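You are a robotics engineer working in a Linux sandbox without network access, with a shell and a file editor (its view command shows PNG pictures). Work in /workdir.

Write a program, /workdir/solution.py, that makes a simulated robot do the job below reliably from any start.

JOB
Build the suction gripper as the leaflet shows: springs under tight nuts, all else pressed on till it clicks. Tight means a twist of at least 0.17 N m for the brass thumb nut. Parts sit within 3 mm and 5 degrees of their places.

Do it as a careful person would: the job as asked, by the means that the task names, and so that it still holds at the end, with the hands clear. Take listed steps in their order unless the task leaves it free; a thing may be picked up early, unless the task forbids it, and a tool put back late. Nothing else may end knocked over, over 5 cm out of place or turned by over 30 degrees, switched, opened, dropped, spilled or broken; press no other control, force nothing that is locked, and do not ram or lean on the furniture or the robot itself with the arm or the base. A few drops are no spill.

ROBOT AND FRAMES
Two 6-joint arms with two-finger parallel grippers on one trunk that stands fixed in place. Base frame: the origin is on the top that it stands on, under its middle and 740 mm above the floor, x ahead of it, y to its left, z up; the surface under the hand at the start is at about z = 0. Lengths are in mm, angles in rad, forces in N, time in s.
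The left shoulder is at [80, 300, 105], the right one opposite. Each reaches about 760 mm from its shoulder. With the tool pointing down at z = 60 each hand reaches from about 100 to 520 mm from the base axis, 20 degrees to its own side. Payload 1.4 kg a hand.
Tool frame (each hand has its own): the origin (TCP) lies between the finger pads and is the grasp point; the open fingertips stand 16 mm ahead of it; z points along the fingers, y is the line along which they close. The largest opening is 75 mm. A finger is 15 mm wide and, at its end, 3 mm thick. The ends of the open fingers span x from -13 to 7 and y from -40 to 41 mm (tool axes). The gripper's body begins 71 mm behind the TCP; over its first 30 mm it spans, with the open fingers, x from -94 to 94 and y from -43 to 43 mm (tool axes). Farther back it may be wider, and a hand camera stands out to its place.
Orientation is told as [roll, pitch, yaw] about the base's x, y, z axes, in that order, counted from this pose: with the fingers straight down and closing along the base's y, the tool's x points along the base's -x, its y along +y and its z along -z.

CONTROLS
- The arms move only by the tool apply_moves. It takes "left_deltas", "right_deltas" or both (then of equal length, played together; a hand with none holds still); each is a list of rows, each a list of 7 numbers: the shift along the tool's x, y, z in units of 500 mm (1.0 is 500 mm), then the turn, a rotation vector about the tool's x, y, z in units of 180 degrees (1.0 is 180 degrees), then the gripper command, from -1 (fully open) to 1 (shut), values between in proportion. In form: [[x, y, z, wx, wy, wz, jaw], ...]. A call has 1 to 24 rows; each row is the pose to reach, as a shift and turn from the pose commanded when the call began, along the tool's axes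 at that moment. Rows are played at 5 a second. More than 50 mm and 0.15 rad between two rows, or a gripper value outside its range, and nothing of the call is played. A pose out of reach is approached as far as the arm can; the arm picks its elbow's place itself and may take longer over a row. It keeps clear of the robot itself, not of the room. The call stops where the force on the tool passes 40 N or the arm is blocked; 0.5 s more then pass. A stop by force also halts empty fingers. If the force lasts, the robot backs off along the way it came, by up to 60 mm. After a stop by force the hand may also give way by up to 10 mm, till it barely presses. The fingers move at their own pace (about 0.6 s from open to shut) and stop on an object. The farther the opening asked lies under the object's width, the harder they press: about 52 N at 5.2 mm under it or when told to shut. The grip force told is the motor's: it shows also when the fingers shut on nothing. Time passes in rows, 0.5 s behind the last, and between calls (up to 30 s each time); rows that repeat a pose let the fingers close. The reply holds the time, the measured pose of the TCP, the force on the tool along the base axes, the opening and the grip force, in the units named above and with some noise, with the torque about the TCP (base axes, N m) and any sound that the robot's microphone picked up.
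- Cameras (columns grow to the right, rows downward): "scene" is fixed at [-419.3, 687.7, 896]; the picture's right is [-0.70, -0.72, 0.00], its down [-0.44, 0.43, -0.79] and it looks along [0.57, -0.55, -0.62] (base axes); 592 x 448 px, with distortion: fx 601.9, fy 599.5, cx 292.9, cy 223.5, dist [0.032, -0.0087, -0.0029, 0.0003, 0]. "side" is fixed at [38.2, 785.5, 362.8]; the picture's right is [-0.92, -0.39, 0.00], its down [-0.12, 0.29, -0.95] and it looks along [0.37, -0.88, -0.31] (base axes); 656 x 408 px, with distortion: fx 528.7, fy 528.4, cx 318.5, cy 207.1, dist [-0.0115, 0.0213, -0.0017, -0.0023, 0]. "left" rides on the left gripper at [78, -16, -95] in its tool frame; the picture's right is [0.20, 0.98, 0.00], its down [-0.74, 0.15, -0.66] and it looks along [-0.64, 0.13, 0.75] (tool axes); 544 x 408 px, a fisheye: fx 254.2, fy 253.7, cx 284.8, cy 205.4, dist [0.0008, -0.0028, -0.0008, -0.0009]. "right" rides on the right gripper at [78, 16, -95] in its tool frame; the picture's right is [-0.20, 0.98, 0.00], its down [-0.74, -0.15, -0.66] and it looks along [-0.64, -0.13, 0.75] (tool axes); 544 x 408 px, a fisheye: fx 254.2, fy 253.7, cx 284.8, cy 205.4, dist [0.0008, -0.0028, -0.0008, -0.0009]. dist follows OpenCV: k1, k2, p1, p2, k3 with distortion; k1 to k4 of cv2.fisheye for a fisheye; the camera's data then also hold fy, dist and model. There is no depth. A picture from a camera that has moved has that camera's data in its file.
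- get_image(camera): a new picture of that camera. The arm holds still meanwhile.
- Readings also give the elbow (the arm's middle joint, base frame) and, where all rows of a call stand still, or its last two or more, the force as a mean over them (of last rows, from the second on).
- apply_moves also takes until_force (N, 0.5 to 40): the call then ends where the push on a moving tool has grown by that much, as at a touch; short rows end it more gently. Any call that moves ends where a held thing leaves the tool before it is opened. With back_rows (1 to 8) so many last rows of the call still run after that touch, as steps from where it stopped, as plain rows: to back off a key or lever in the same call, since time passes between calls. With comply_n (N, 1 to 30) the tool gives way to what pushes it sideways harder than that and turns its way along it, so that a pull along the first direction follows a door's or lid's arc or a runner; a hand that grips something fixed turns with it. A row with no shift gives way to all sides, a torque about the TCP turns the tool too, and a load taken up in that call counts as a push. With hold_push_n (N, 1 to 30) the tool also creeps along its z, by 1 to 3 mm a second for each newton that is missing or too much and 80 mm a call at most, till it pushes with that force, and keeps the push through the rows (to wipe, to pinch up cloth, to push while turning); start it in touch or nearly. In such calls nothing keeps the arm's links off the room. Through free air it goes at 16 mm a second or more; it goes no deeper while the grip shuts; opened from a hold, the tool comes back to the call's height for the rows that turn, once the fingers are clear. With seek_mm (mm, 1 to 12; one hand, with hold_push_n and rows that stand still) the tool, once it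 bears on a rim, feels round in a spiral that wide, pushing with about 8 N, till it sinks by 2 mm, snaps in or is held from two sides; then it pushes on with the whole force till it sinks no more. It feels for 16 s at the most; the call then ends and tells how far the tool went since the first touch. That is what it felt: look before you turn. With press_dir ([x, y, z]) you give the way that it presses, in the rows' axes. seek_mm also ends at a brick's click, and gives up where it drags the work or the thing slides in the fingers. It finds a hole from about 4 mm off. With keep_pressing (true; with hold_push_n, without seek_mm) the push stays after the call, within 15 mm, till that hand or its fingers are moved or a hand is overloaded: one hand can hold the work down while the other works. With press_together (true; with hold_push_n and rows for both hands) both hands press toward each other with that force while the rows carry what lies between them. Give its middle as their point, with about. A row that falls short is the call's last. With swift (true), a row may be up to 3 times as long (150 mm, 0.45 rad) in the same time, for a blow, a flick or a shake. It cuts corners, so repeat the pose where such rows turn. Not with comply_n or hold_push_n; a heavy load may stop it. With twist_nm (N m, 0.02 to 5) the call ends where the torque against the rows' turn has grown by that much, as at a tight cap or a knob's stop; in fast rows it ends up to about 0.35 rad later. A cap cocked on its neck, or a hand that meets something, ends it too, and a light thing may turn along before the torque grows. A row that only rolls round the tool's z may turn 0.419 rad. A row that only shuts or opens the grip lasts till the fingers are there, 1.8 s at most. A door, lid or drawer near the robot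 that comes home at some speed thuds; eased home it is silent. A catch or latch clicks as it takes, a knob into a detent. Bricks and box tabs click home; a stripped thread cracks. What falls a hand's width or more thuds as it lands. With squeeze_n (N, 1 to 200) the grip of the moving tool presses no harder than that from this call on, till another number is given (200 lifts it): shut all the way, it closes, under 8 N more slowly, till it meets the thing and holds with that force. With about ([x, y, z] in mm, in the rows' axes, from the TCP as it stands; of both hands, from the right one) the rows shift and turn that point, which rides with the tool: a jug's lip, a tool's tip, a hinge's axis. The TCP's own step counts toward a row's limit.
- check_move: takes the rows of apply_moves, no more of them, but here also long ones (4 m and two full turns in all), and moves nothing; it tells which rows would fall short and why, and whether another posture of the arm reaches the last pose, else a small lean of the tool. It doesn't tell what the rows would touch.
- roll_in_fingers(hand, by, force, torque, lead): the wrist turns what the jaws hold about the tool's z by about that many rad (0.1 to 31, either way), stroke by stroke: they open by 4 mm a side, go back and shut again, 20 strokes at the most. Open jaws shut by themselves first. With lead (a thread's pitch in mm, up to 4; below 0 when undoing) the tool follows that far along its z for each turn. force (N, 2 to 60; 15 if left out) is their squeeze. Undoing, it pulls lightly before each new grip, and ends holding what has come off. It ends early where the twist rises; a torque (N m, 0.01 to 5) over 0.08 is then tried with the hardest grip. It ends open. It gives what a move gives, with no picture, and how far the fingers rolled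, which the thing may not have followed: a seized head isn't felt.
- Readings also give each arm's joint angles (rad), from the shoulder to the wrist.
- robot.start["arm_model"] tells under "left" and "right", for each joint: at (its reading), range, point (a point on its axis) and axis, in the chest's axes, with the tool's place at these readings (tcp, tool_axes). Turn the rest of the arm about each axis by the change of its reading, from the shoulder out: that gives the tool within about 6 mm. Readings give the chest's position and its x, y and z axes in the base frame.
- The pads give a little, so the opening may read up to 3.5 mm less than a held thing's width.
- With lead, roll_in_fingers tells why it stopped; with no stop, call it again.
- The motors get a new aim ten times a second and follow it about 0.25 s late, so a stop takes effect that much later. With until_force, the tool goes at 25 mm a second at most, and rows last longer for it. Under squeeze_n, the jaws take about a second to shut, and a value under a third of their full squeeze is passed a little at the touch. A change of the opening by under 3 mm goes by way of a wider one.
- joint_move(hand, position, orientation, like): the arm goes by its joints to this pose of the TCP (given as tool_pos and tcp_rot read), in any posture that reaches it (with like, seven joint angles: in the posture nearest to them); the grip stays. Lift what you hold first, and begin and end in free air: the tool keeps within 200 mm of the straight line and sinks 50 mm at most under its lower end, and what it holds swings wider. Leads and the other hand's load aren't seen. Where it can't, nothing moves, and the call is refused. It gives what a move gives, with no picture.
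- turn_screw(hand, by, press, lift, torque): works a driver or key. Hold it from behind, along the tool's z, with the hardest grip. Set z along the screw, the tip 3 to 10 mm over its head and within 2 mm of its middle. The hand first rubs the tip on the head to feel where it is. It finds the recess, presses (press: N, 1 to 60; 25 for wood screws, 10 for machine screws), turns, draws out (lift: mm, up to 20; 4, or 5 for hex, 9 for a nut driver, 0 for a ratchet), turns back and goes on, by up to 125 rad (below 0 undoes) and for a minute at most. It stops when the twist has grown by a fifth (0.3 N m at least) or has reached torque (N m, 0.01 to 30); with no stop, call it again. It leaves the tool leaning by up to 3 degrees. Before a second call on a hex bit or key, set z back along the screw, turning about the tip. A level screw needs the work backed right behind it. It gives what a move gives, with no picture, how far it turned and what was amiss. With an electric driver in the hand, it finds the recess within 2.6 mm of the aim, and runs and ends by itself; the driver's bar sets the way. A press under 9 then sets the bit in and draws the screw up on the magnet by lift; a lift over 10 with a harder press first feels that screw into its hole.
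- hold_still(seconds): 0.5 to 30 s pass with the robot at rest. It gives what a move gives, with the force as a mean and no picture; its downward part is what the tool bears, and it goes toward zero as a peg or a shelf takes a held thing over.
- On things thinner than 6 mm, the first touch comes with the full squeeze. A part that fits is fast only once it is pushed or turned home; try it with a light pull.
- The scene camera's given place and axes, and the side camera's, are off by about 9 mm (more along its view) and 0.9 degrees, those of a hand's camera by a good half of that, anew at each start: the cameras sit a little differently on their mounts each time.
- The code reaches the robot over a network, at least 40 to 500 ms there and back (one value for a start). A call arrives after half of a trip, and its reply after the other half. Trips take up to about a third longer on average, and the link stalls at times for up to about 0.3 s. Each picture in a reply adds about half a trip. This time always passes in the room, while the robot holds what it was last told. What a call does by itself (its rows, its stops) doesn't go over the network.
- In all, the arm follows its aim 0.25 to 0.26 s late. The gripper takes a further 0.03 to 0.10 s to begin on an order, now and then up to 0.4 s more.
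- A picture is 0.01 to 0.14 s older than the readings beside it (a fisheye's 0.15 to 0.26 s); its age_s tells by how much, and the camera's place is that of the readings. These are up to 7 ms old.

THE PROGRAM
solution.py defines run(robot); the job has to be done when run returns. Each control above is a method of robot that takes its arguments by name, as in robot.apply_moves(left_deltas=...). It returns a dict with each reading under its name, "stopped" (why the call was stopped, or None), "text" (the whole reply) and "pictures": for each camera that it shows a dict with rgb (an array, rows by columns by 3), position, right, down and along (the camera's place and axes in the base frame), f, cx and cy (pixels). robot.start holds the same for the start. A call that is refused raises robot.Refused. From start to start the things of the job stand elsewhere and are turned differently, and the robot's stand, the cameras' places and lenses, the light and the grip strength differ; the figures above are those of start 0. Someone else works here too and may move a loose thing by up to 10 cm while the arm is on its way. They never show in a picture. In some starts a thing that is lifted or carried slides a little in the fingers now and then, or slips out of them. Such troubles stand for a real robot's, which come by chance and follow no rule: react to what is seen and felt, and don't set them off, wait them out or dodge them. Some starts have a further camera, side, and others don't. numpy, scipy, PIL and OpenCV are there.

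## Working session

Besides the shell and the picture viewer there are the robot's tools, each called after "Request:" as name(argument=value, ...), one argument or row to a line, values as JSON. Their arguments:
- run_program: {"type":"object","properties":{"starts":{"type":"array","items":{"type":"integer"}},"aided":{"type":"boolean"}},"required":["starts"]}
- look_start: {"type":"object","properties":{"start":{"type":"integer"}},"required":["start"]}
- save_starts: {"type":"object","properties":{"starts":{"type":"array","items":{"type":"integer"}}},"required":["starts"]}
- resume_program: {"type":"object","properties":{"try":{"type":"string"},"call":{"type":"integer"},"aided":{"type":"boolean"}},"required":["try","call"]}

Start 0 reads:
t: 0.0
left_tool_pos: [399.9, 292.7, 115.6]
left_tcp_rot: [-0.018, -0.005, 0.005]
left_contact_force: [-0.4, -0.3, -0.3]
left_moment: [0.02, -0.03, -0.01]
left_finger_gap: 74.9
left_finger_force: 0.1
left_joint angles: [0.01, 0.435, 0.0, 1.332, 1.372, 1.553, 0.016]
left_elbow: [191.9, 301.2, 343.2]
right_tool_pos: [399.0, -292.6, 122.4]
right_tcp_rot: [0.018, 0.008, -0.005]
right_contact_force: [1.1, -0.3, 0.2]
right_moment: [-0.03, -0.03, -0.01]
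right_finger_gap: 75.0
right_finger_force: 0.1
right_joint angles: [0.01, 0.447, 0.0, 1.29, 1.415, 1.552, 0.016]
right_elbow: [194.2, -299.1, 342.8]
chest position: [-0.1, -0.0, 105.0]
chest axes: [[1.0, 0.0, 0.0], [0.0, 1.0, 0.0], [0.0, 0.0, 1.0]]
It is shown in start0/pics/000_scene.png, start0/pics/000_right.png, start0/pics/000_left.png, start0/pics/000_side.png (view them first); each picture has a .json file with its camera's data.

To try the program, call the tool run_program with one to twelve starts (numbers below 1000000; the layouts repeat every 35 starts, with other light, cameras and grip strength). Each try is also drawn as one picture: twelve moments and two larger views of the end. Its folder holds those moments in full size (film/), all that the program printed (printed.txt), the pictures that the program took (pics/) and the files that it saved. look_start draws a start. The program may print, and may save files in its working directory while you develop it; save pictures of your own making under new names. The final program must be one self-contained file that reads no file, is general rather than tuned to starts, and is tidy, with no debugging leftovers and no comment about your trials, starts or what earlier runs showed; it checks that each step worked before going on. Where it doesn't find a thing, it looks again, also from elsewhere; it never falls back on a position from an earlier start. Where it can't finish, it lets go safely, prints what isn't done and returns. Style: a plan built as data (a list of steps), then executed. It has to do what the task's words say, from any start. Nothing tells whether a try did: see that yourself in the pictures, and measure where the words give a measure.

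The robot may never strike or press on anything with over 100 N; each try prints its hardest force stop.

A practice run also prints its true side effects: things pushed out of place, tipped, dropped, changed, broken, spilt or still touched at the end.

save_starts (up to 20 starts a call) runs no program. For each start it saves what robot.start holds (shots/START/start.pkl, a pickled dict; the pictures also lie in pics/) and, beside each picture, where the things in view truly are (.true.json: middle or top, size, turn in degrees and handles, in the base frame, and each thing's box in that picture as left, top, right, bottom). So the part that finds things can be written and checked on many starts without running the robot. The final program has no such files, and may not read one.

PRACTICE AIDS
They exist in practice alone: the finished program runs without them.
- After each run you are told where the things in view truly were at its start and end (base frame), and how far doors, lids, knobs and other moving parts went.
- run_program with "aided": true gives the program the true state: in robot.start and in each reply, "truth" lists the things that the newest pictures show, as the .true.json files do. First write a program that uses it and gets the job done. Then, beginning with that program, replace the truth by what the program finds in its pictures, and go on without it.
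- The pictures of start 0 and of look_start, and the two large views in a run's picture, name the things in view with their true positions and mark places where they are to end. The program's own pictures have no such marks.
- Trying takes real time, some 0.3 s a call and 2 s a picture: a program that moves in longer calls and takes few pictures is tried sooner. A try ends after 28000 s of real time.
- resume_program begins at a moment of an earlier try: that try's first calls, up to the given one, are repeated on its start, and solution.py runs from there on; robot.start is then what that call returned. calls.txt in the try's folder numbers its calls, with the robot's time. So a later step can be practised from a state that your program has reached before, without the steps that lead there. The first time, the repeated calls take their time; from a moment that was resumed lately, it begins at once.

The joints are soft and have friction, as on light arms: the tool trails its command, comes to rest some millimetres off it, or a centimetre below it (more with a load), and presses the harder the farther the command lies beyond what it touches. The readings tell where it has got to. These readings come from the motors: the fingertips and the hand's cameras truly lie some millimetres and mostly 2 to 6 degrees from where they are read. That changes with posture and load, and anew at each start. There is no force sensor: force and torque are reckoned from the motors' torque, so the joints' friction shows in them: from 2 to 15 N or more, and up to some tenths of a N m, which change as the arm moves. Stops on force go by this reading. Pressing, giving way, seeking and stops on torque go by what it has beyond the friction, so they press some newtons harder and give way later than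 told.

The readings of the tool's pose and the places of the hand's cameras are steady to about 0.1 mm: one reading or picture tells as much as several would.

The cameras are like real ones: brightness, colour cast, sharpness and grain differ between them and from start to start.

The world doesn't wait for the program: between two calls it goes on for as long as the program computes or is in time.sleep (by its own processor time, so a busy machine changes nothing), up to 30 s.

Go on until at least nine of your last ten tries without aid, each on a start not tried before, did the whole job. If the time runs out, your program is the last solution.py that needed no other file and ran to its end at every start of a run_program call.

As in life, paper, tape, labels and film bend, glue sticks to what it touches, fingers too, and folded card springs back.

```bash
cd /workdir; ls -laR . | head -50; nproc; free -g; python3 -V; pip list 2>/dev/null
```

```text
.:
total 16
drwxr-xr-x  4 agent agent 4096 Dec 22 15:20 .
drwxr-xr-x 22 root  root  4096 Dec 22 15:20 ..
drwxr-xr-x  2 agent agent 4096 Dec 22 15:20 pics
drwxr-xr-x  3 agent agent 4096 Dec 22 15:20 start0

./pics:
total 8
drwxr-xr-x 2 agent agent 4096 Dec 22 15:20 .
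drwxr-xr-x 4 agent agent 4096 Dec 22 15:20 ..

./start0:
total 12
drwxr-xr-x 3 agent agent 4096 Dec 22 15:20 .
drwxr-xr-x 4 agent agent 4096 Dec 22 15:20 ..
drwxr-xr-x 2 agent agent 4096 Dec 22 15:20 pics

./start0/pics:
total 1304
drwxr-xr-x 2 agent agent   4096 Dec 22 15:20 .
drwxr-xr-x 3 agent agent   4096 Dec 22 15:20 ..
-rw-r--r-- 1 agent agent    273 Jan  1  1970 000_left.json
-rw-r--r-- 1 agent agent 288332 Jan  1  1970 000_left.png
-rw-r--r-- 1 agent agent    274 Jan  1  1970 000_right.json
-rw-r--r-- 1 agent agent 273278 Jan  1  1970 000_right.png
-rw-r--r-- 1 agent agent    275 Jan  1  1970 000_scene.json
-rw-r--r-- 1 agent agent 363805 Jan  1  1970 000_scene.png
-rw-r--r-- 1 agent agent    274 Jan  1  1970 000_side.json
-rw-r--r-- 1 agent agent 379925 Jan  1  1970 000_side.png
2
               total        used        free      shared  buff/cache   available
Mem:               3           0           3           0           0           3
Swap:              0           0           0
Python 3.13.15
```

View /workdir/start0/pics/000_scene.png

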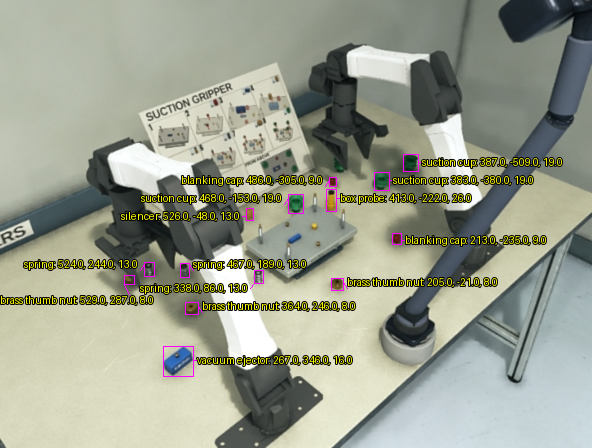

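View /workdir/start0/pics/000_right.png

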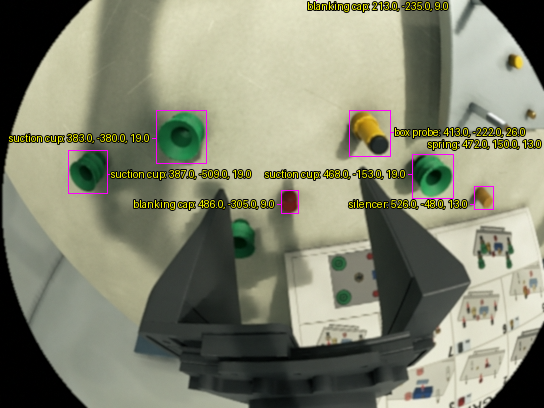

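View /workdir/start0/pics/000_left.png

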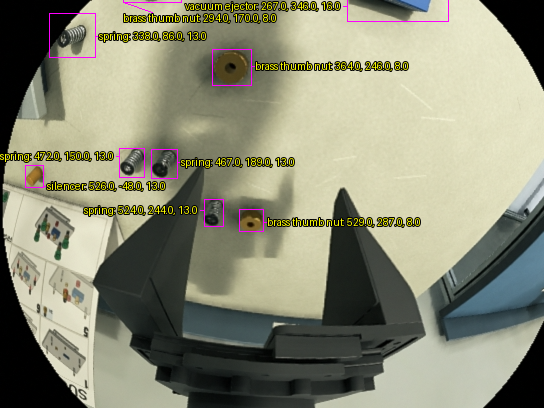

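View /workdir/start0/pics/000_side.png

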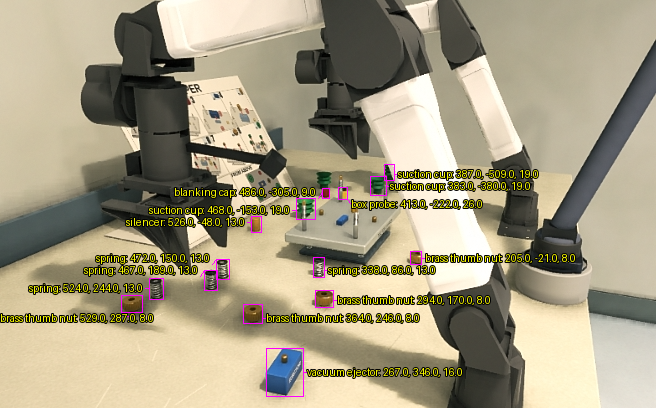

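Request:
save_starts(
  starts=[0,1,2,3,4,5,6,7,8,9,10,11,12,13,14,15,16,17,18,19],
)

```text
shots/0: start.pkl, pics/000_scene.true.json, pics/000_right.true.json, pics/000_left.true.json, pics/000_side.true.json
shots/1: start.pkl, pics/000_scene.true.json, pics/000_right.true.json, pics/000_left.true.json, pics/000_side.true.json
shots/2: start.pkl, pics/000_scene.true.json, pics/000_right.true.json, pics/000_left.true.json, pics/000_side.true.json
shots/3: start.pkl, pics/000_scene.true.json, pics/000_right.true.json, pics/000_left.true.json, pics/000_side.true.json
shots/4: start.pkl, pics/000_scene.true.json, pics/000_right.true.json, pics/000_left.true.json, pics/000_side.true.json
shots/5: start.pkl, pics/000_scene.true.json, pics/000_right.true.json, pics/000_left.true.json, pics/000_side.true.json
shots/6: start.pkl, pics/000_scene.true.json, pics/000_right.true.json, pics/000_left.true.json, pics/000_side.true.json
shots/7: start.pkl, pics/000_scene.true.json, pics/000_right.true.json, pics/000_left.true.json, pics/000_side.true.json
shots/8: start.pkl, pics/000_scene.true.json, pics/000_right.true.json, pics/000_left.true.json, pics/000_side.true.json
shots/9: start.pkl, pics/000_scene.true.json, pics/000_right.true.json, pics/000_left.true.json, pics/000_side.true.json
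shots/10: start.pkl, pics/000_scene.true.json, pics/000_right.true.json, pics/000_left.true.json, pics/000_side.true.json
shots/11: start.pkl, pics/000_scene.true.json, pics/000_right.true.json, pics/000_left.true.json, pics/000_side.true.json
shots/12: start.pkl, pics/000_scene.true.json, pics/000_right.true.json, pics/000_left.true.json, pics/000_side.true.json
shots/13: start.pkl, pics/000_scene.true.json, pics/000_right.true.json, pics/000_left.true.json, pics/000_side.true.json
shots/14: start.pkl, pics/000_scene.true.json, pics/000_right.true.json, pics/000_left.true.json, pics/000_side.true.json
shots/15: start.pkl, pics/000_scene.true.json, pics/000_right.true.json, pics/000_left.true.json, pics/000_side.true.json
shots/16: start.pkl, pics/000_scene.true.json, pics/000_right.true.json, pics/000_left.true.json, pics/000_side.true.json
shots/17: start.pkl, pics/000_scene.true.json, pics/000_right.true.json, pics/000_left.true.json, pics/000_side.true.json
shots/18: start.pkl, pics/000_scene.true.json, pics/000_right.true.json, pics/000_left.true.json, pics/000_side.true.json
shots/19: start.pkl, pics/000_scene.true.json, pics/000_right.true.json, pics/000_left.true.json, pics/000_side.true.json
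```

```bash
cd /workdir; cat start0/pics/*.json; python3 -c "
import cv2, numpy, scipy, PIL; print(cv2.__version__, numpy.__version__, scipy.__version__, PIL.__version__)
import pkgutil; print([m.name for m in pkgutil.iter_modules() if 'site-packages' in str(m.module_finder)])"; which gcc g++ cc
```

```text
{"position": [322.6, 278.5, 210.5], "right": [-0.2074, 0.9781, -0.0181], "down": [0.7355, 0.168, 0.6564], "along": [0.6451, 0.1228, -0.7542], "f": 254.2, "cx": 284.8, "cy": 205.4, "fy": 253.7, "dist": [0.0008, -0.0028, -0.0008, -0.0009], "model": "fisheye", "age_s": 0.245}{"position": [322.1, -278.2, 217.6], "right": [0.2086, 0.9779, 0.0155], "down": [0.7446, -0.169, 0.6459], "along": [0.6342, -0.1232, -0.7633], "f": 254.2, "cx": 284.8, "cy": 205.4, "fy": 253.7, "dist": [0.0008, -0.0028, -0.0008, -0.0009], "model": "fisheye", "age_s": 0.227}{"position": [-419.3, 687.7, 896.0], "right": [-0.6968, -0.7173, 0.0], "down": [-0.4413, 0.4287, -0.7883], "along": [0.5654, -0.5493, -0.6153], "f": 601.9, "cx": 292.9, "cy": 223.5, "fy": 599.5, "dist": [0.032, -0.0087, -0.0029, 0.0003, 0], "model": "radial", "age_s": 0.094}{"position": [38.2, 785.5, 362.8], "right": [-0.9213, -0.3888, 0.0], "down": [-0.121, 0.2867, -0.9503], "along": [0.3695, -0.8756, -0.3112], "f": 528.7, "cx": 318.5, "cy": 207.1, "fy": 528.4, "dist": [-0.0115, 0.0213, -0.0017, -0.0023, 0], "model": "radial", "age_s": 0.072}4.12.0 2.3.5 1.16.1 12.3.0
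['OpenGL', 'PIL', 'absl', 'etils', 'fsspec', 'glfw', 'importlib_resources', 'mujoco', 'numpy', 'scipy', 'typing_extensions', 'zipp']which: no gcc in (/usr/local/sbin:/usr/local/bin:/usr/sbin:/usr/bin:/sbin:/bin)
which: no g++ in (/usr/local/sbin:/usr/local/bin:/usr/sbin:/usr/bin:/sbin:/bin)
which: no cc in (/usr/local/sbin:/usr/local/bin:/usr/sbin:/usr/bin:/sbin:/bin)
```

```bash
cd /workdir; ls -la shots/0 shots/0/pics; cat shots/0/pics/000_scene.true.json; echo; python3 -c "
import pickle
s=pickle.load(open('shots/0/start.pkl','rb'))
for k,v in s.items():
    if k=='pictures':
        for c,p in v.items(): print(c,{a:(b if a!='rgb' else b.shape) for a,b in p.items()})
    else: print(k,':',v)
"
```

```text
shots/0:
total 2880
drwxr-xr-x  3 agent agent    4096 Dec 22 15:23 .
drwxr-xr-x 22 agent agent    4096 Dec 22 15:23 ..
drwxr-xr-x  2 agent agent    4096 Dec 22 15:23 pics
-rw-r--r--  1 agent agent 2935757 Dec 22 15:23 start.pkl

shots/0/pics:
total 1288
drwxr-xr-x 2 agent agent   4096 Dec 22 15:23 .
drwxr-xr-x 3 agent agent   4096 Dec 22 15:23 ..
-rw-r--r-- 1 agent agent    273 Jan  1  1970 000_left.json
-rw-r--r-- 1 agent agent 281833 Jan  1  1970 000_left.png
-rw-r--r-- 1 agent agent   2462 Jan  1  1970 000_left.true.json
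-rw-r--r-- 1 agent agent    274 Jan  1  1970 000_right.json
-rw-r--r-- 1 agent agent 269667 Jan  1  1970 000_right.png
-rw-r--r-- 1 agent agent   2443 Jan  1  1970 000_right.true.json
-rw-r--r-- 1 agent agent    275 Jan  1  1970 000_scene.json
-rw-r--r-- 1 agent agent 350055 Jan  1  1970 000_scene.png
-rw-r--r-- 1 agent agent   2618 Jan  1  1970 000_scene.true.json
-rw-r--r-- 1 agent agent    274 Jan  1  1970 000_side.json
-rw-r--r-- 1 agent agent 370774 Jan  1  1970 000_side.png
-rw-r--r-- 1 agent agent   2647 Jan  1  1970 000_side.true.json
{"time_s": 0.0, "things": [{"name": "spring", "centre": [467.0, 189.0, 13.0], "size": [17.0, 16.0, 26.0], "yaw": 146.0, "tilt": 0, "foot_top_z": [0.0, 26.0], "box": [180, 263, 189, 277]}, {"name": "spring", "centre": [338.0, 86.0, 13.0], "size": [17.0, 16.0, 26.0], "yaw": 8.0, "tilt": 0, "foot_top_z": [0.0, 26.0], "box": [254, 270, 263, 283]}, {"name": "spring", "centre": [472.0, 150.0, 13.0], "size": [17.0, 16.0, 26.0], "yaw": 6.0, "tilt": 0, "foot_top_z": [0.0, 26.0]}, {"name": "spring", "centre": [524.0, 244.0, 13.0], "size": [17.0, 16.0, 26.0], "yaw": 174.0, "tilt": 0, "foot_top_z": [0.0, 26.0], "box": [144, 262, 154, 276]}, {"name": "vacuum ejector", "centre": [267.0, 346.0, 16.0], "size": [50.0, 24.0, 32.0], "yaw": -85.0, "tilt": 0, "foot_top_z": [0.0, 32.0], "box": [163, 346, 193, 376]}, {"name": "silencer", "centre": [526.0, -48.0, 13.0], "size": [18.0, 18.0, 26.0], "yaw": 155.0, "tilt": 0, "foot_top_z": [0.0, 26.0], "box": [246, 208, 253, 220]}, {"name": "box probe", "centre": [413.0, -222.0, 26.0], "size": [24.0, 24.0, 52.0], "yaw": 116.0, "tilt": 0, "foot_top_z": [0.0, 52.0], "box": [326, 189, 336, 211]}, {"name": "blanking cap", "centre": [213.0, -235.0, 9.0], "size": [18.0, 18.0, 18.0], "yaw": -144.0, "tilt": 0, "foot_top_z":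 [0.0, 18.0], "box": [392, 233, 401, 244]}, {"name": "blanking cap", "centre": [486.0, -305.0, 9.0], "size": [18.0, 18.0, 18.0], "yaw": -180.0, "tilt": 0, "foot_top_z": [0.0, 18.0], "box": [329, 177, 336, 186]}, {"name": "brass thumb nut", "centre": [364.0, 246.0, 8.0], "size": [25.0, 25.0, 16.0], "yaw": -115.0, "tilt": 0, "foot_top_z": [0.0, 16.0], "box": [185, 302, 198, 314]}, {"name": "suction cup", "centre": [468.0, -153.0, 19.0], "size": [36.0, 36.0, 37.0], "yaw": -72.0, "tilt": 0, "foot_top_z": [0.0, 37.0], "box": [288, 194, 303, 213]}, {"name": "brass thumb nut", "centre": [205.0, -21.0, 8.0], "size": [25.0, 25.0, 16.0], "yaw": 35.0, "tilt": 0, "foot_top_z": [0.0, 16.0], "box": [331, 278, 343, 290]}, {"name": "suction cup", "centre": [383.0, -380.0, 19.0], "size": [36.0, 36.0, 37.0], "yaw": 17.0, "tilt": 0, "foot_top_z": [0.0, 37.0], "box": [374, 172, 389, 190]}, {"name": "brass thumb nut", "centre": [294.0, 170.0, 8.0], "size": [25.0, 25.0, 16.0], "yaw": -174.0, "tilt": 0, "foot_top_z": [0.0, 16.0]}, {"name": "suction cup", "centre": [387.0, -509.0, 19.0], "size": [36.0, 36.0, 37.0], "yaw": -13.0, "tilt": 0, "foot_top_z": [0.0, 37.0], "box": [403, 154, 418, 171]}, {"name": "brass thumb nut", "centre": [529.0, 287.0, 8.0], "size": [25.0, 25.0, 16.0], "yaw": 157.0, "tilt": 0, "foot_top_z": [0.0, 16.0], "box": [124, 275, 134, 284]}]}
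stopped : None
text : t: 0.0
left_tool_pos: [399.9, 292.7, 115.6]
left_tcp_rot: [-0.018, -0.005, 0.005]
left_contact_force: [-0.4, -0.3, -0.3]
left_moment: [0.02, -0.03, -0.01]
left_finger_gap: 74.9
left_finger_force: 0.1
left_joint angles: [0.01, 0.435, 0.0, 1.332, 1.372, 1.553, 0.016]
left_elbow: [191.9, 301.2, 343.2]
right_tool_pos: [399.0, -292.6, 122.4]
right_tcp_rot: [0.018, 0.008, -0.005]
right_contact_force: [1.1, -0.3, 0.2]
right_moment: [-0.03, -0.03, -0.01]
right_finger_gap: 75.0
right_finger_force: 0.1
right_joint angles: [0.01, 0.447, 0.0, 1.29, 1.415, 1.552, 0.016]
right_elbow: [194.2, -299.1, 342.8]
chest position: [-0.1, -0.0, 105.0]
chest axes: [[1.0, 0.0, 0.0], [0.0, 1.0, 0.0], [0.0, 0.0, 1.0]]
t : 0.0
left_tool_pos : [399.9, 292.7, 115.6]
left_tcp_rot : [-0.018, -0.005, 0.005]
left_contact_force : [-0.4, -0.3, -0.3]
left_moment : [0.02, -0.03, -0.01]
left_finger_gap : 74.9
left_finger_force : 0.1
left_joint angles : [0.01, 0.435, 0.0, 1.332, 1.372, 1.553, 0.016]
left_elbow : [191.9, 301.2, 343.2]
right_tool_pos : [399.0, -292.6, 122.4]
right_tcp_rot : [0.018, 0.008, -0.005]
right_contact_force : [1.1, -0.3, 0.2]
right_moment : [-0.03, -0.03, -0.01]
right_finger_gap : 75.0
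right_finger_force : 0.1
right_joint angles : [0.01, 0.447, 0.0, 1.29, 1.415, 1.552, 0.016]
right_elbow : [194.2, -299.1, 342.8]
chest position : [-0.1, -0.0, 105.0]
chest axes : [[1.0, 0.0, 0.0], [0.0, 1.0, 0.0], [0.0, 0.0, 1.0]]
scene {'position': array([-419.3,  687.7,  896. ]), 'right': array([-0.6968, -0.7173,  0.    ]), 'down': array([-0.4413,  0.4287, -0.7883]), 'along': array([ 0.5654, -0.5493, -0.6153]), 'f': 601.9, 'cx': 292.9, 'cy': 223.5, 'fy': 599.5, 'dist': array([ 0.032 , -0.0087, -0.0029,  0.0003,  0.    ]), 'model': 'radial', 'age_s': 0.094, 'rgb': (448, 592, 3)}
right {'position': array([ 322.1, -278.2,  217.6]), 'right': array([0.2086, 0.9779, 0.0155]), 'down': array([ 0.7446, -0.169 ,  0.6459]), 'along': array([ 0.6342, -0.1232, -0.7633]), 'f': 254.2, 'cx': 284.8, 'cy': 205.4, 'fy': 253.7, 'dist': array([ 0.0008, -0.0028, -0.0008, -0.0009]), 'model': 'fisheye', 'age_s': 0.227, 'rgb': (408, 544, 3)}
left {'position': array([322.6, 278.5, 210.5]), 'right': array([-0.2074,  0.9781, -0.0181]), 'down': array([0.7355, 0.168 , 0.6564]), 'along': array([ 0.6451,  0.1228, -0.7542]), 'f': 254.2, 'cx': 284.8, 'cy': 205.4, 'fy': 253.7, 'dist': array([ 0.0008, -0.0028, -0.0008, -0.0009]), 'model': 'fisheye', 'age_s': 0.245, 'rgb': (408, 544, 3)}
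side {'position': array([ 38.2, 785.5, 362.8]), 'right': array([-0.9213, -0.3888,  0.    ]), 'down': array([-0.121 ,  0.2867, -0.9503]), 'along': array([ 0.3695, -0.8756, -0.3112]), 'f': 528.7, 'cx': 318.5, 'cy': 207.1, 'fy': 528.4, 'dist': array([-0.0115,  0.0213, -0.0017, -0.0023,  0.    ]), 'model': 'radial', 'age_s': 0.072, 'rgb': (408, 656, 3)}
arm_model : {'left': {'at': [0.01134, 0.43406, 0.0, 1.33151, 1.37131, 1.55317, 0.01658], 'range': [[-2.58309, 3.01942], [-1.53589, 2.05949], [0.0, 0.0], [0.03491, 3.05433], [-1.53589, 1.53589], [0.03491, 3.10669], [-2.05949, 2.05949]], 'point': [[60.0, 300.0, -40.9], [80.0, 299.7, 0.0], [80.0, 299.7, 0.0], [191.0, 298.5, 239.6], [443.0, 295.7, 251.0], [482.8, 295.2, 177.2], [443.5, 295.1, 141.8]], 'axis': [[0.0, 0.0, -1.0], [0.0113, 0.9999, 0.0], [0.0, 0.0, 0.0], [0.0113, 0.9999, 0.0], [0.0113, 0.9999, 0.0], [0.9999, -0.0113, 0.0049], [-0.0047, 0.0176, 0.9998]], 'slides': [False, False, False, False, False, False, False], 'tcp': [400.1, 292.5, 10.6], 'tool_axes': [[-1.0, -0.0053, -0.0046], [-0.0052, 0.9998, -0.0176], [0.0047, -0.0176, -0.9998]]}, 'right': {'at': [0.01047, 0.44646, 0.0, 1.28893, 1.41546, 1.55247, 0.01553], 'range': [[-2.58309, 3.01942], [-1.53589, 2.05949], [0.0, 0.0], [0.03491, 3.05433], [-1.53589, 1.53589], [0.03491, 3.10669], [-2.05949, 2.05949]], 'point': [[60.0, -300.0, -40.9], [80.0, -299.8, 0.0], [80.0, -299.8, 0.0], [194.0, -298.6, 238.2], [445.5, -296.0, 257.2], [484.3, -295.6, 182.8], [444.5, -295.3, 147.9]], 'axis': [[0.0, 0.0, 1.0], [-0.0104, 0.9999, 0.0], [0.0, 0.0, 0.0], [-0.0104, 0.9999, 0.0], [-0.0104, 0.9999, 0.0], [-0.9999, -0.0104, 0.0092], [-0.0094, 0.0183, -0.9998]], 'slides': [False, False, False, False, False, False, False], 'tcp': [399.2, -292.7, 17.3], 'tool_axes': [[-0.9999, 0.0052, 0.0095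], [0.0054, 0.9998, 0.0182], [-0.0094, 0.0183, -0.9998]]}}
```

Request:
save_starts(
  starts=[20,21,22,23,24,25,26,27,28,29,30,31,32,33,34],
)

```text
shots/20: start.pkl, pics/000_scene.true.json, pics/000_right.true.json, pics/000_left.true.json, pics/000_side.true.json
shots/21: start.pkl, pics/000_scene.true.json, pics/000_right.true.json, pics/000_left.true.json, pics/000_side.true.json
shots/22: start.pkl, pics/000_scene.true.json, pics/000_right.true.json, pics/000_left.true.json, pics/000_side.true.json
shots/23: start.pkl, pics/000_scene.true.json, pics/000_right.true.json, pics/000_left.true.json, pics/000_side.true.json
shots/24: start.pkl, pics/000_scene.true.json, pics/000_right.true.json, pics/000_left.true.json, pics/000_side.true.json
shots/25: start.pkl, pics/000_scene.true.json, pics/000_right.true.json, pics/000_left.true.json, pics/000_side.true.json
shots/26: start.pkl, pics/000_scene.true.json, pics/000_right.true.json, pics/000_left.true.json, pics/000_side.true.json
shots/27: start.pkl, pics/000_scene.true.json, pics/000_right.true.json, pics/000_left.true.json, pics/000_side.true.json
shots/28: start.pkl, pics/000_scene.true.json, pics/000_right.true.json, pics/000_left.true.json, pics/000_side.true.json
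shots/29: start.pkl, pics/000_scene.true.json, pics/000_right.true.json, pics/000_left.true.json, pics/000_side.true.json
shots/30: start.pkl, pics/000_scene.true.json, pics/000_right.true.json, pics/000_left.true.json, pics/000_side.true.json
shots/31: start.pkl, pics/000_scene.true.json, pics/000_right.true.json, pics/000_left.true.json, pics/000_side.true.json
shots/32: start.pkl, pics/000_scene.true.json, pics/000_right.true.json, pics/000_left.true.json, pics/000_side.true.json
shots/33: start.pkl, pics/000_scene.true.json, pics/000_right.true.json, pics/000_left.true.json, pics/000_side.true.json
shots/34: start.pkl, pics/000_scene.true.json, pics/000_right.true.json, pics/000_left.true.json, pics/000_side.true.json
```

```bash
cd /workdir; mkdir -p v; python3 -c "
import cv2, numpy as np
for g in range(3):
    ims=[cv2.imread(f'shots/{i}/pics/000_scene.png') for i in range(g*9,g*9+9)]
    print([i.shape for i in ims])
    ims=[cv2.resize(i,(592,448)) for i in ims]
    cv2.imwrite(f'v/scenes{g}.png',np.vstack([np.hstack(ims[r*3:r*3+3]) for r in range(3)]))
im=cv2.imread('shots/0/pics/000_scene.png')
cv2.imwrite('v/a.png',cv2.resize(im[50:310,120:420],None,fx=5,fy=5,interpolation=cv2.INTER_CUBIC))
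"
```

```text
[(448, 592, 3), (448, 592, 3), (448, 592, 3), (448, 592, 3), (448, 592, 3), (448, 592, 3), (448, 592, 3), (448, 592, 3), (448, 592, 3)]
[(448, 592, 3), (448, 592, 3), (448, 592, 3), (448, 592, 3), (448, 592, 3), (448, 592, 3), (448, 592, 3), (448, 592, 3), (448, 592, 3)]
[(448, 592, 3), (448, 592, 3), (448, 592, 3), (448, 592, 3), (448, 592, 3), (448, 592, 3), (448, 592, 3), (448, 592, 3), (448, 592, 3)]
```

View /workdir/v/scenes0.png

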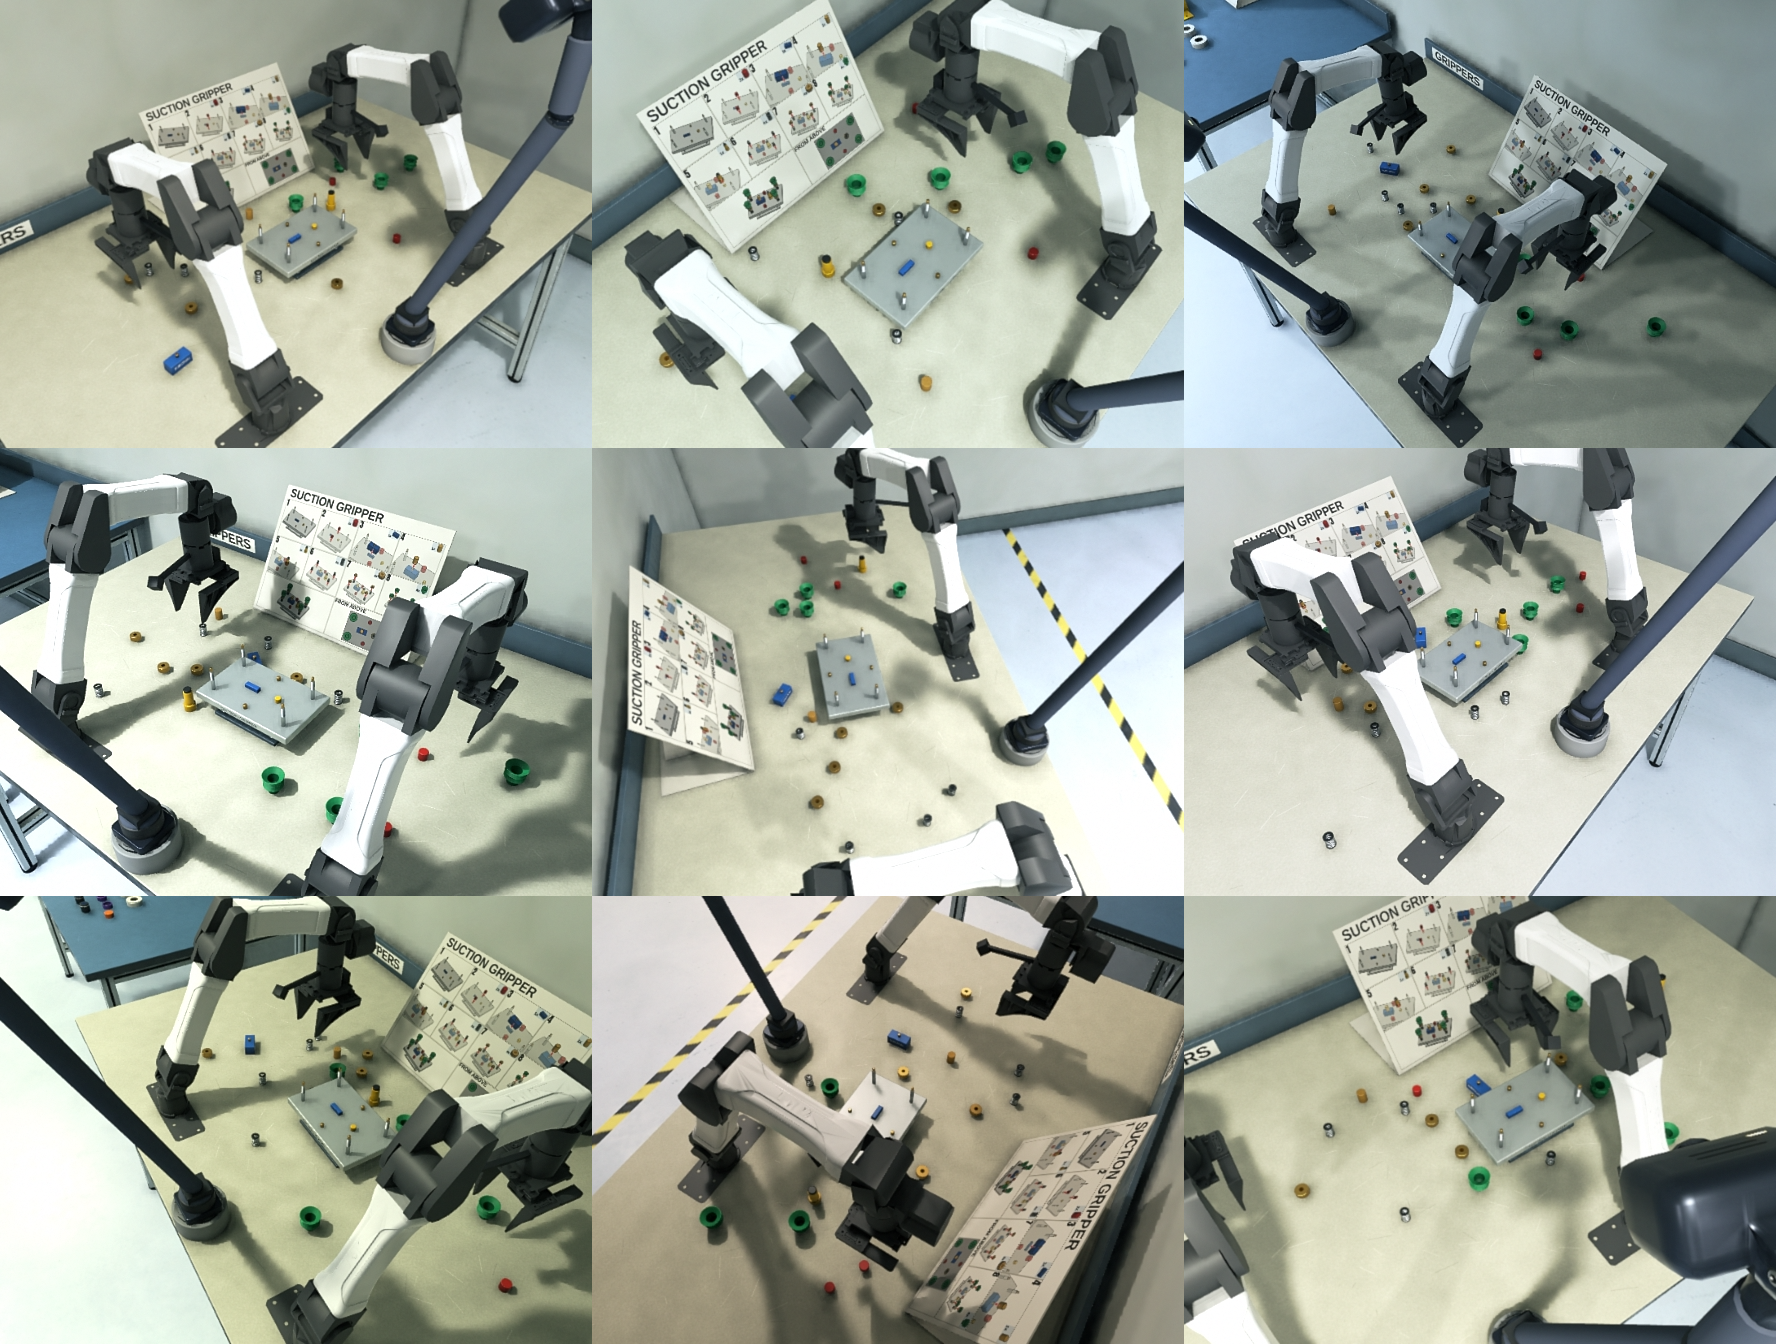

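View /workdir/v/a.png

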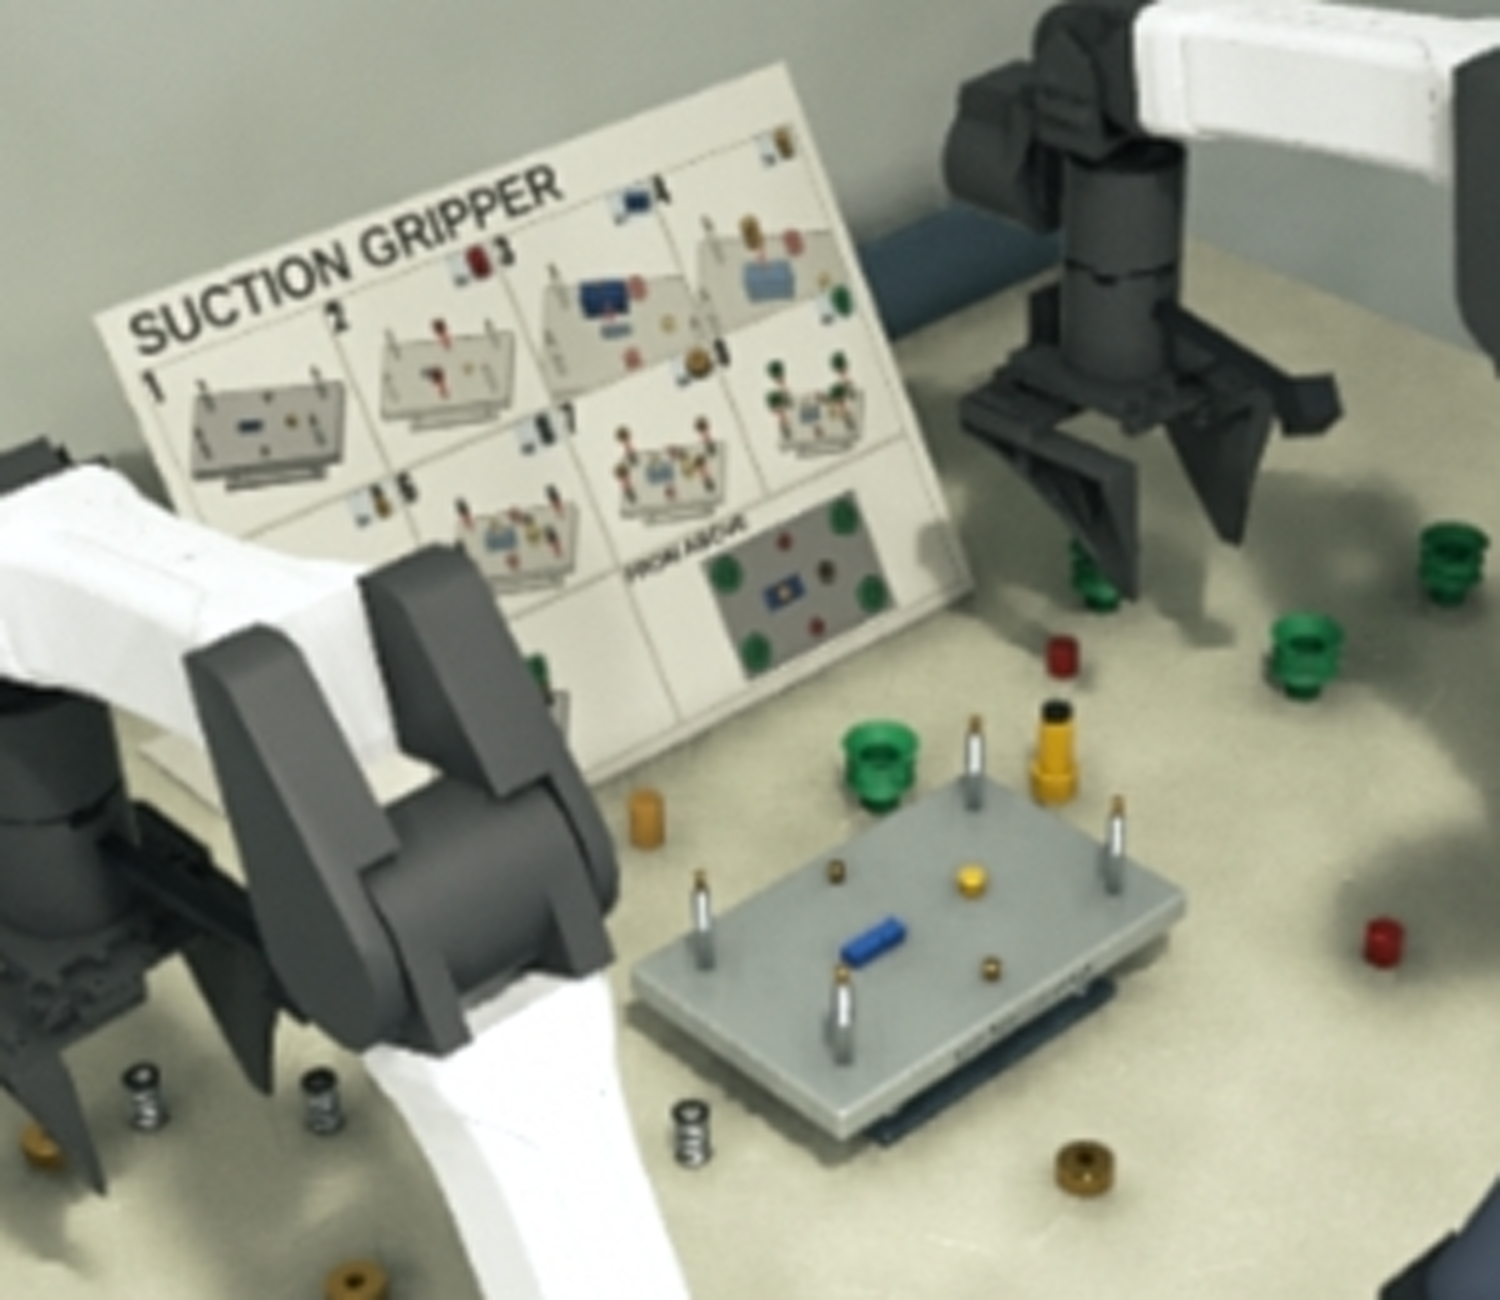

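```bash
cd /workdir; cat > lay.py <<'E'
import json,glob,pickle,numpy as np,cv2
def things(i):
    out={}
    for f in glob.glob(f'shots/{i}/pics/*.true.json'):
        d=json.load(open(f))
        for t in d['things']:
            out[(t['name'],tuple(t.get('centre',t.get('top',[0]))))]=t
        extra=[k for k in d if k not in('things','time_s')]
        if extra: print(extra)
    return list(out.values())
if __name__=='__main__':
    col={'spring':(0,0,0),'vacuum ejector':(255,0,0),'silencer':(0,140,255),'box probe':(0,220,220),'blanking cap':(0,0,255),'brass thumb nut':(30,90,130),'suction cup':(0,160,0)}
    im=np.full((800,1400,3),255,np.uint8)
    for i in range(35):
        T=things(i)
        P=np.array([t['centre'][:2] for t in T]); D=np.linalg.norm(P[:,None]-P[None],axis=2)+np.eye(len(P))*1e3
        s=pickle.load(open(f'shots/{i}/start.pkl','rb'))
        print(i,len(T),set(t['name'] for t in T)-set(col),'mind',D.min().round(),[t['yaw'] for t in T if 'ejec' in t['name']],max(t['tilt'] for t in T),list(s['pictures']),s['left_tool_pos'],s['pictures']['left']['f'],s['pictures']['left']['cx'],s['pictures']['left']['cy'],s['pictures']['left']['rgb'].shape, s['chest position'])
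        for t in T:
            x,y,z=t['centre']; cv2.circle(im,(int(700-y),int(750-x)),5,col.get(t['name'],(255,0,255)),-1)
    for x in range(0,701,100): cv2.line(im,(0,750-x),(1400,750-x),(200,200,200)); cv2.putText(im,str(x),(0,750-x),0,.5,(0,0,0))
    for y in range(-600,601,100): cv2.line(im,(700-y,0),(700-y,800),(200,200,200)); cv2.putText(im,str(y),(700-y,790),0,.5,(0,0,0))
    cv2.imwrite('v/a.png',im)
E
python3 lay.py
```

```text
0 16 set() mind 39.0 [-85.0] 0 ['scene', 'right', 'left', 'side'] [399.9, 292.7, 115.6] 254.2 284.8 205.4 (408, 544, 3) [-0.1, -0.0, 105.0]
1 16 set() mind 44.0 [107.0] 0 ['scene', 'right', 'left', 'side'] [400.1, 292.8, 112.0] 254.2 284.8 205.4 (408, 544, 3) [-0.0, 0.1, 105.1]
2 16 set() mind 60.0 [-56.0] 0 ['scene', 'right', 'left', 'side'] [399.9, 292.0, 116.2] 254.2 284.8 205.4 (408, 544, 3) [-0.1, 0.1, 105.0]
3 16 set() mind 72.0 [52.0] 0 ['scene', 'right', 'left', 'side'] [399.8, 292.4, 115.5] 254.2 284.8 205.4 (408, 544, 3) [-0.1, -0.0, 105.1]
4 16 set() mind 50.0 [55.0] 0 ['scene', 'right', 'left', 'side'] [399.1, 293.0, 116.1] 254.2 284.8 205.4 (408, 544, 3) [0.1, -0.1, 105.0]
5 16 set() mind 55.0 [-44.0] 0 ['scene', 'right', 'left', 'side'] [399.0, 291.8, 118.8] 254.2 284.8 205.4 (408, 544, 3) [0.0, 0.1, 105.1]
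6 16 set() mind 47.0 [-117.0] 0 ['scene', 'right', 'left', 'side'] [399.9, 293.4, 115.9] 254.2 284.8 205.4 (408, 544, 3) [0.1, -0.1, 105.1]
7 16 set() mind 57.0 [2.0] 0 ['scene', 'right', 'left', 'side'] [399.2, 291.6, 105.5] 254.2 284.8 205.4 (408, 544, 3) [0.0, 0.1, 104.8]
8 16 set() mind 49.0 [-172.0] 0 ['scene', 'right', 'left', 'side'] [399.4, 291.0, 117.4] 254.2 284.8 205.4 (408, 544, 3) [0.0, 0.1, 105.0]
9 16 set() mind 49.0 [-123.0] 0 ['scene', 'right', 'left', 'side'] [399.6, 291.6, 109.7] 254.2 284.8 205.4 (408, 544, 3) [0.0, -0.1, 104.9]
10 16 set() mind 52.0 [-26.0] 0 ['scene', 'right', 'left', 'side'] [398.0, 291.3, 115.0] 254.2 284.8 205.4 (408, 544, 3) [0.0, 0.0, 105.0]
11 16 set() mind 41.0 [88.0] 0 ['scene', 'right', 'left', 'side'] [398.1, 291.9, 114.8] 254.2 284.8 205.4 (408, 544, 3) [-0.1, -0.1, 105.1]
12 16 set() mind 54.0 [-169.0] 0 ['scene', 'right', 'left', 'side'] [398.8, 291.8, 115.2] 254.2 284.8 205.4 (408, 544, 3) [-0.2, 0.0, 104.9]
13 16 set() mind 58.0 [169.0] 0 ['scene', 'right', 'left', 'side'] [401.0, 292.7, 117.8] 254.2 284.8 205.4 (408, 544, 3) [0.2, 0.2, 105.1]
14 16 set() mind 64.0 [-144.0] 0 ['scene', 'right', 'left', 'side'] [399.6, 292.2, 115.1] 254.2 284.8 205.4 (408, 544, 3) [0.0, -0.1, 105.0]
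15 16 set() mind 47.0 [-32.0] 0 ['scene', 'right', 'left', 'side'] [398.8, 293.1, 109.9] 254.2 284.8 205.4 (408, 544, 3) [-0.1, 0.3, 104.8]
16 16 set() mind 56.0 [115.0] 0 ['scene', 'right', 'left', 'side'] [399.8, 291.0, 106.5] 254.2 284.8 205.4 (408, 544, 3) [0.2, -0.1, 104.9]
17 16 set() mind 50.0 [26.0] 0 ['scene', 'right', 'left', 'side'] [398.5, 292.5, 115.2] 254.2 284.8 205.4 (408, 544, 3) [0.0, -0.1, 105.1]
18 16 set() mind 44.0 [77.0] 1 ['scene', 'right', 'left', 'side'] [401.2, 292.1, 114.9] 254.2 284.8 205.4 (408, 544, 3) [0.0, 0.0, 105.1]
19 16 set() mind 68.0 [59.0] 0 ['scene', 'right', 'left', 'side'] [399.2, 292.5, 115.4] 254.2 284.8 205.4 (408, 544, 3) [-0.1, 0.0, 105.1]
20 16 set() mind 69.0 [-108.0] 1 ['scene', 'right', 'left', 'side'] [399.8, 292.1, 114.8] 254.2 284.8 205.4 (408, 544, 3) [-0.0, 0.1, 105.0]
21 16 set() mind 62.0 [162.0] 0 ['scene', 'right', 'left', 'side'] [398.9, 292.3, 105.1] 254.2 284.8 205.4 (408, 544, 3) [-0.1, -0.1, 104.7]
22 16 set() mind 56.0 [174.0] 0 ['scene', 'right', 'left', 'side'] [399.9, 292.2, 114.1] 254.2 284.8 205.4 (408, 544, 3) [0.0, 0.0, 104.9]
23 16 set() mind 43.0 [90.0] 0 ['scene', 'right', 'left', 'side'] [398.7, 292.0, 116.0] 254.2 284.8 205.4 (408, 544, 3) [-0.1, 0.0, 105.1]
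24 16 set() mind 55.0 [-165.0] 0 ['scene', 'right', 'left', 'side'] [399.1, 292.9, 115.5] 254.2 284.8 205.4 (408, 544, 3) [0.1, 0.1, 105.1]
25 16 set() mind 56.0 [-64.0] 0 ['scene', 'right', 'left', 'side'] [398.4, 292.8, 115.8] 254.2 284.8 205.4 (408, 544, 3) [-0.0, -0.0, 105.0]
26 16 set() mind 59.0 [103.0] 0 ['scene', 'right', 'left', 'side'] [399.5, 291.4, 106.2] 254.2 284.8 205.4 (408, 544, 3) [0.1, 0.1, 105.2]
27 16 set() mind 54.0 [-19.0] 0 ['scene', 'right', 'left', 'side'] [399.7, 292.2, 116.2] 254.2 284.8 205.4 (408, 544, 3) [0.1, 0.1, 104.9]
28 16 set() mind 45.0 [-84.0] 0 ['scene', 'right', 'left', 'side'] [399.7, 291.7, 114.9] 254.2 284.8 205.4 (408, 544, 3) [-0.0, 0.2, 105.2]
29 16 set() mind 56.0 [84.0] 0 ['scene', 'right', 'left', 'side'] [399.7, 291.3, 114.8] 254.2 284.8 205.4 (408, 544, 3) [-0.0, -0.1, 104.8]
30 16 set() mind 51.0 [105.0] 0 ['scene', 'right', 'left', 'side'] [398.8, 292.9, 115.4] 254.2 284.8 205.4 (408, 544, 3) [0.1, 0.2, 105.1]
31 16 set() mind 49.0 [-152.0] 0 ['scene', 'right', 'left', 'side'] [399.4, 292.4, 128.1] 254.2 284.8 205.4 (408, 544, 3) [0.1, 0.0, 105.0]
32 16 set() mind 54.0 [-1.0] 0 ['scene', 'right', 'left', 'side'] [398.2, 292.3, 115.8] 254.2 284.8 205.4 (408, 544, 3) [0.0, 0.1, 105.0]
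33 16 set() mind 64.0 [-9.0] 0 ['scene', 'right', 'left', 'side'] [400.2, 292.0, 115.7] 254.2 284.8 205.4 (408, 544, 3) [0.2, -0.1, 105.0]
34 16 set() mind 54.0 [36.0] 0 ['scene', 'right', 'left', 'side'] [400.0, 292.5, 115.3] 254.2 284.8 205.4 (408, 544, 3) [-0.1, -0.1, 105.1]
```

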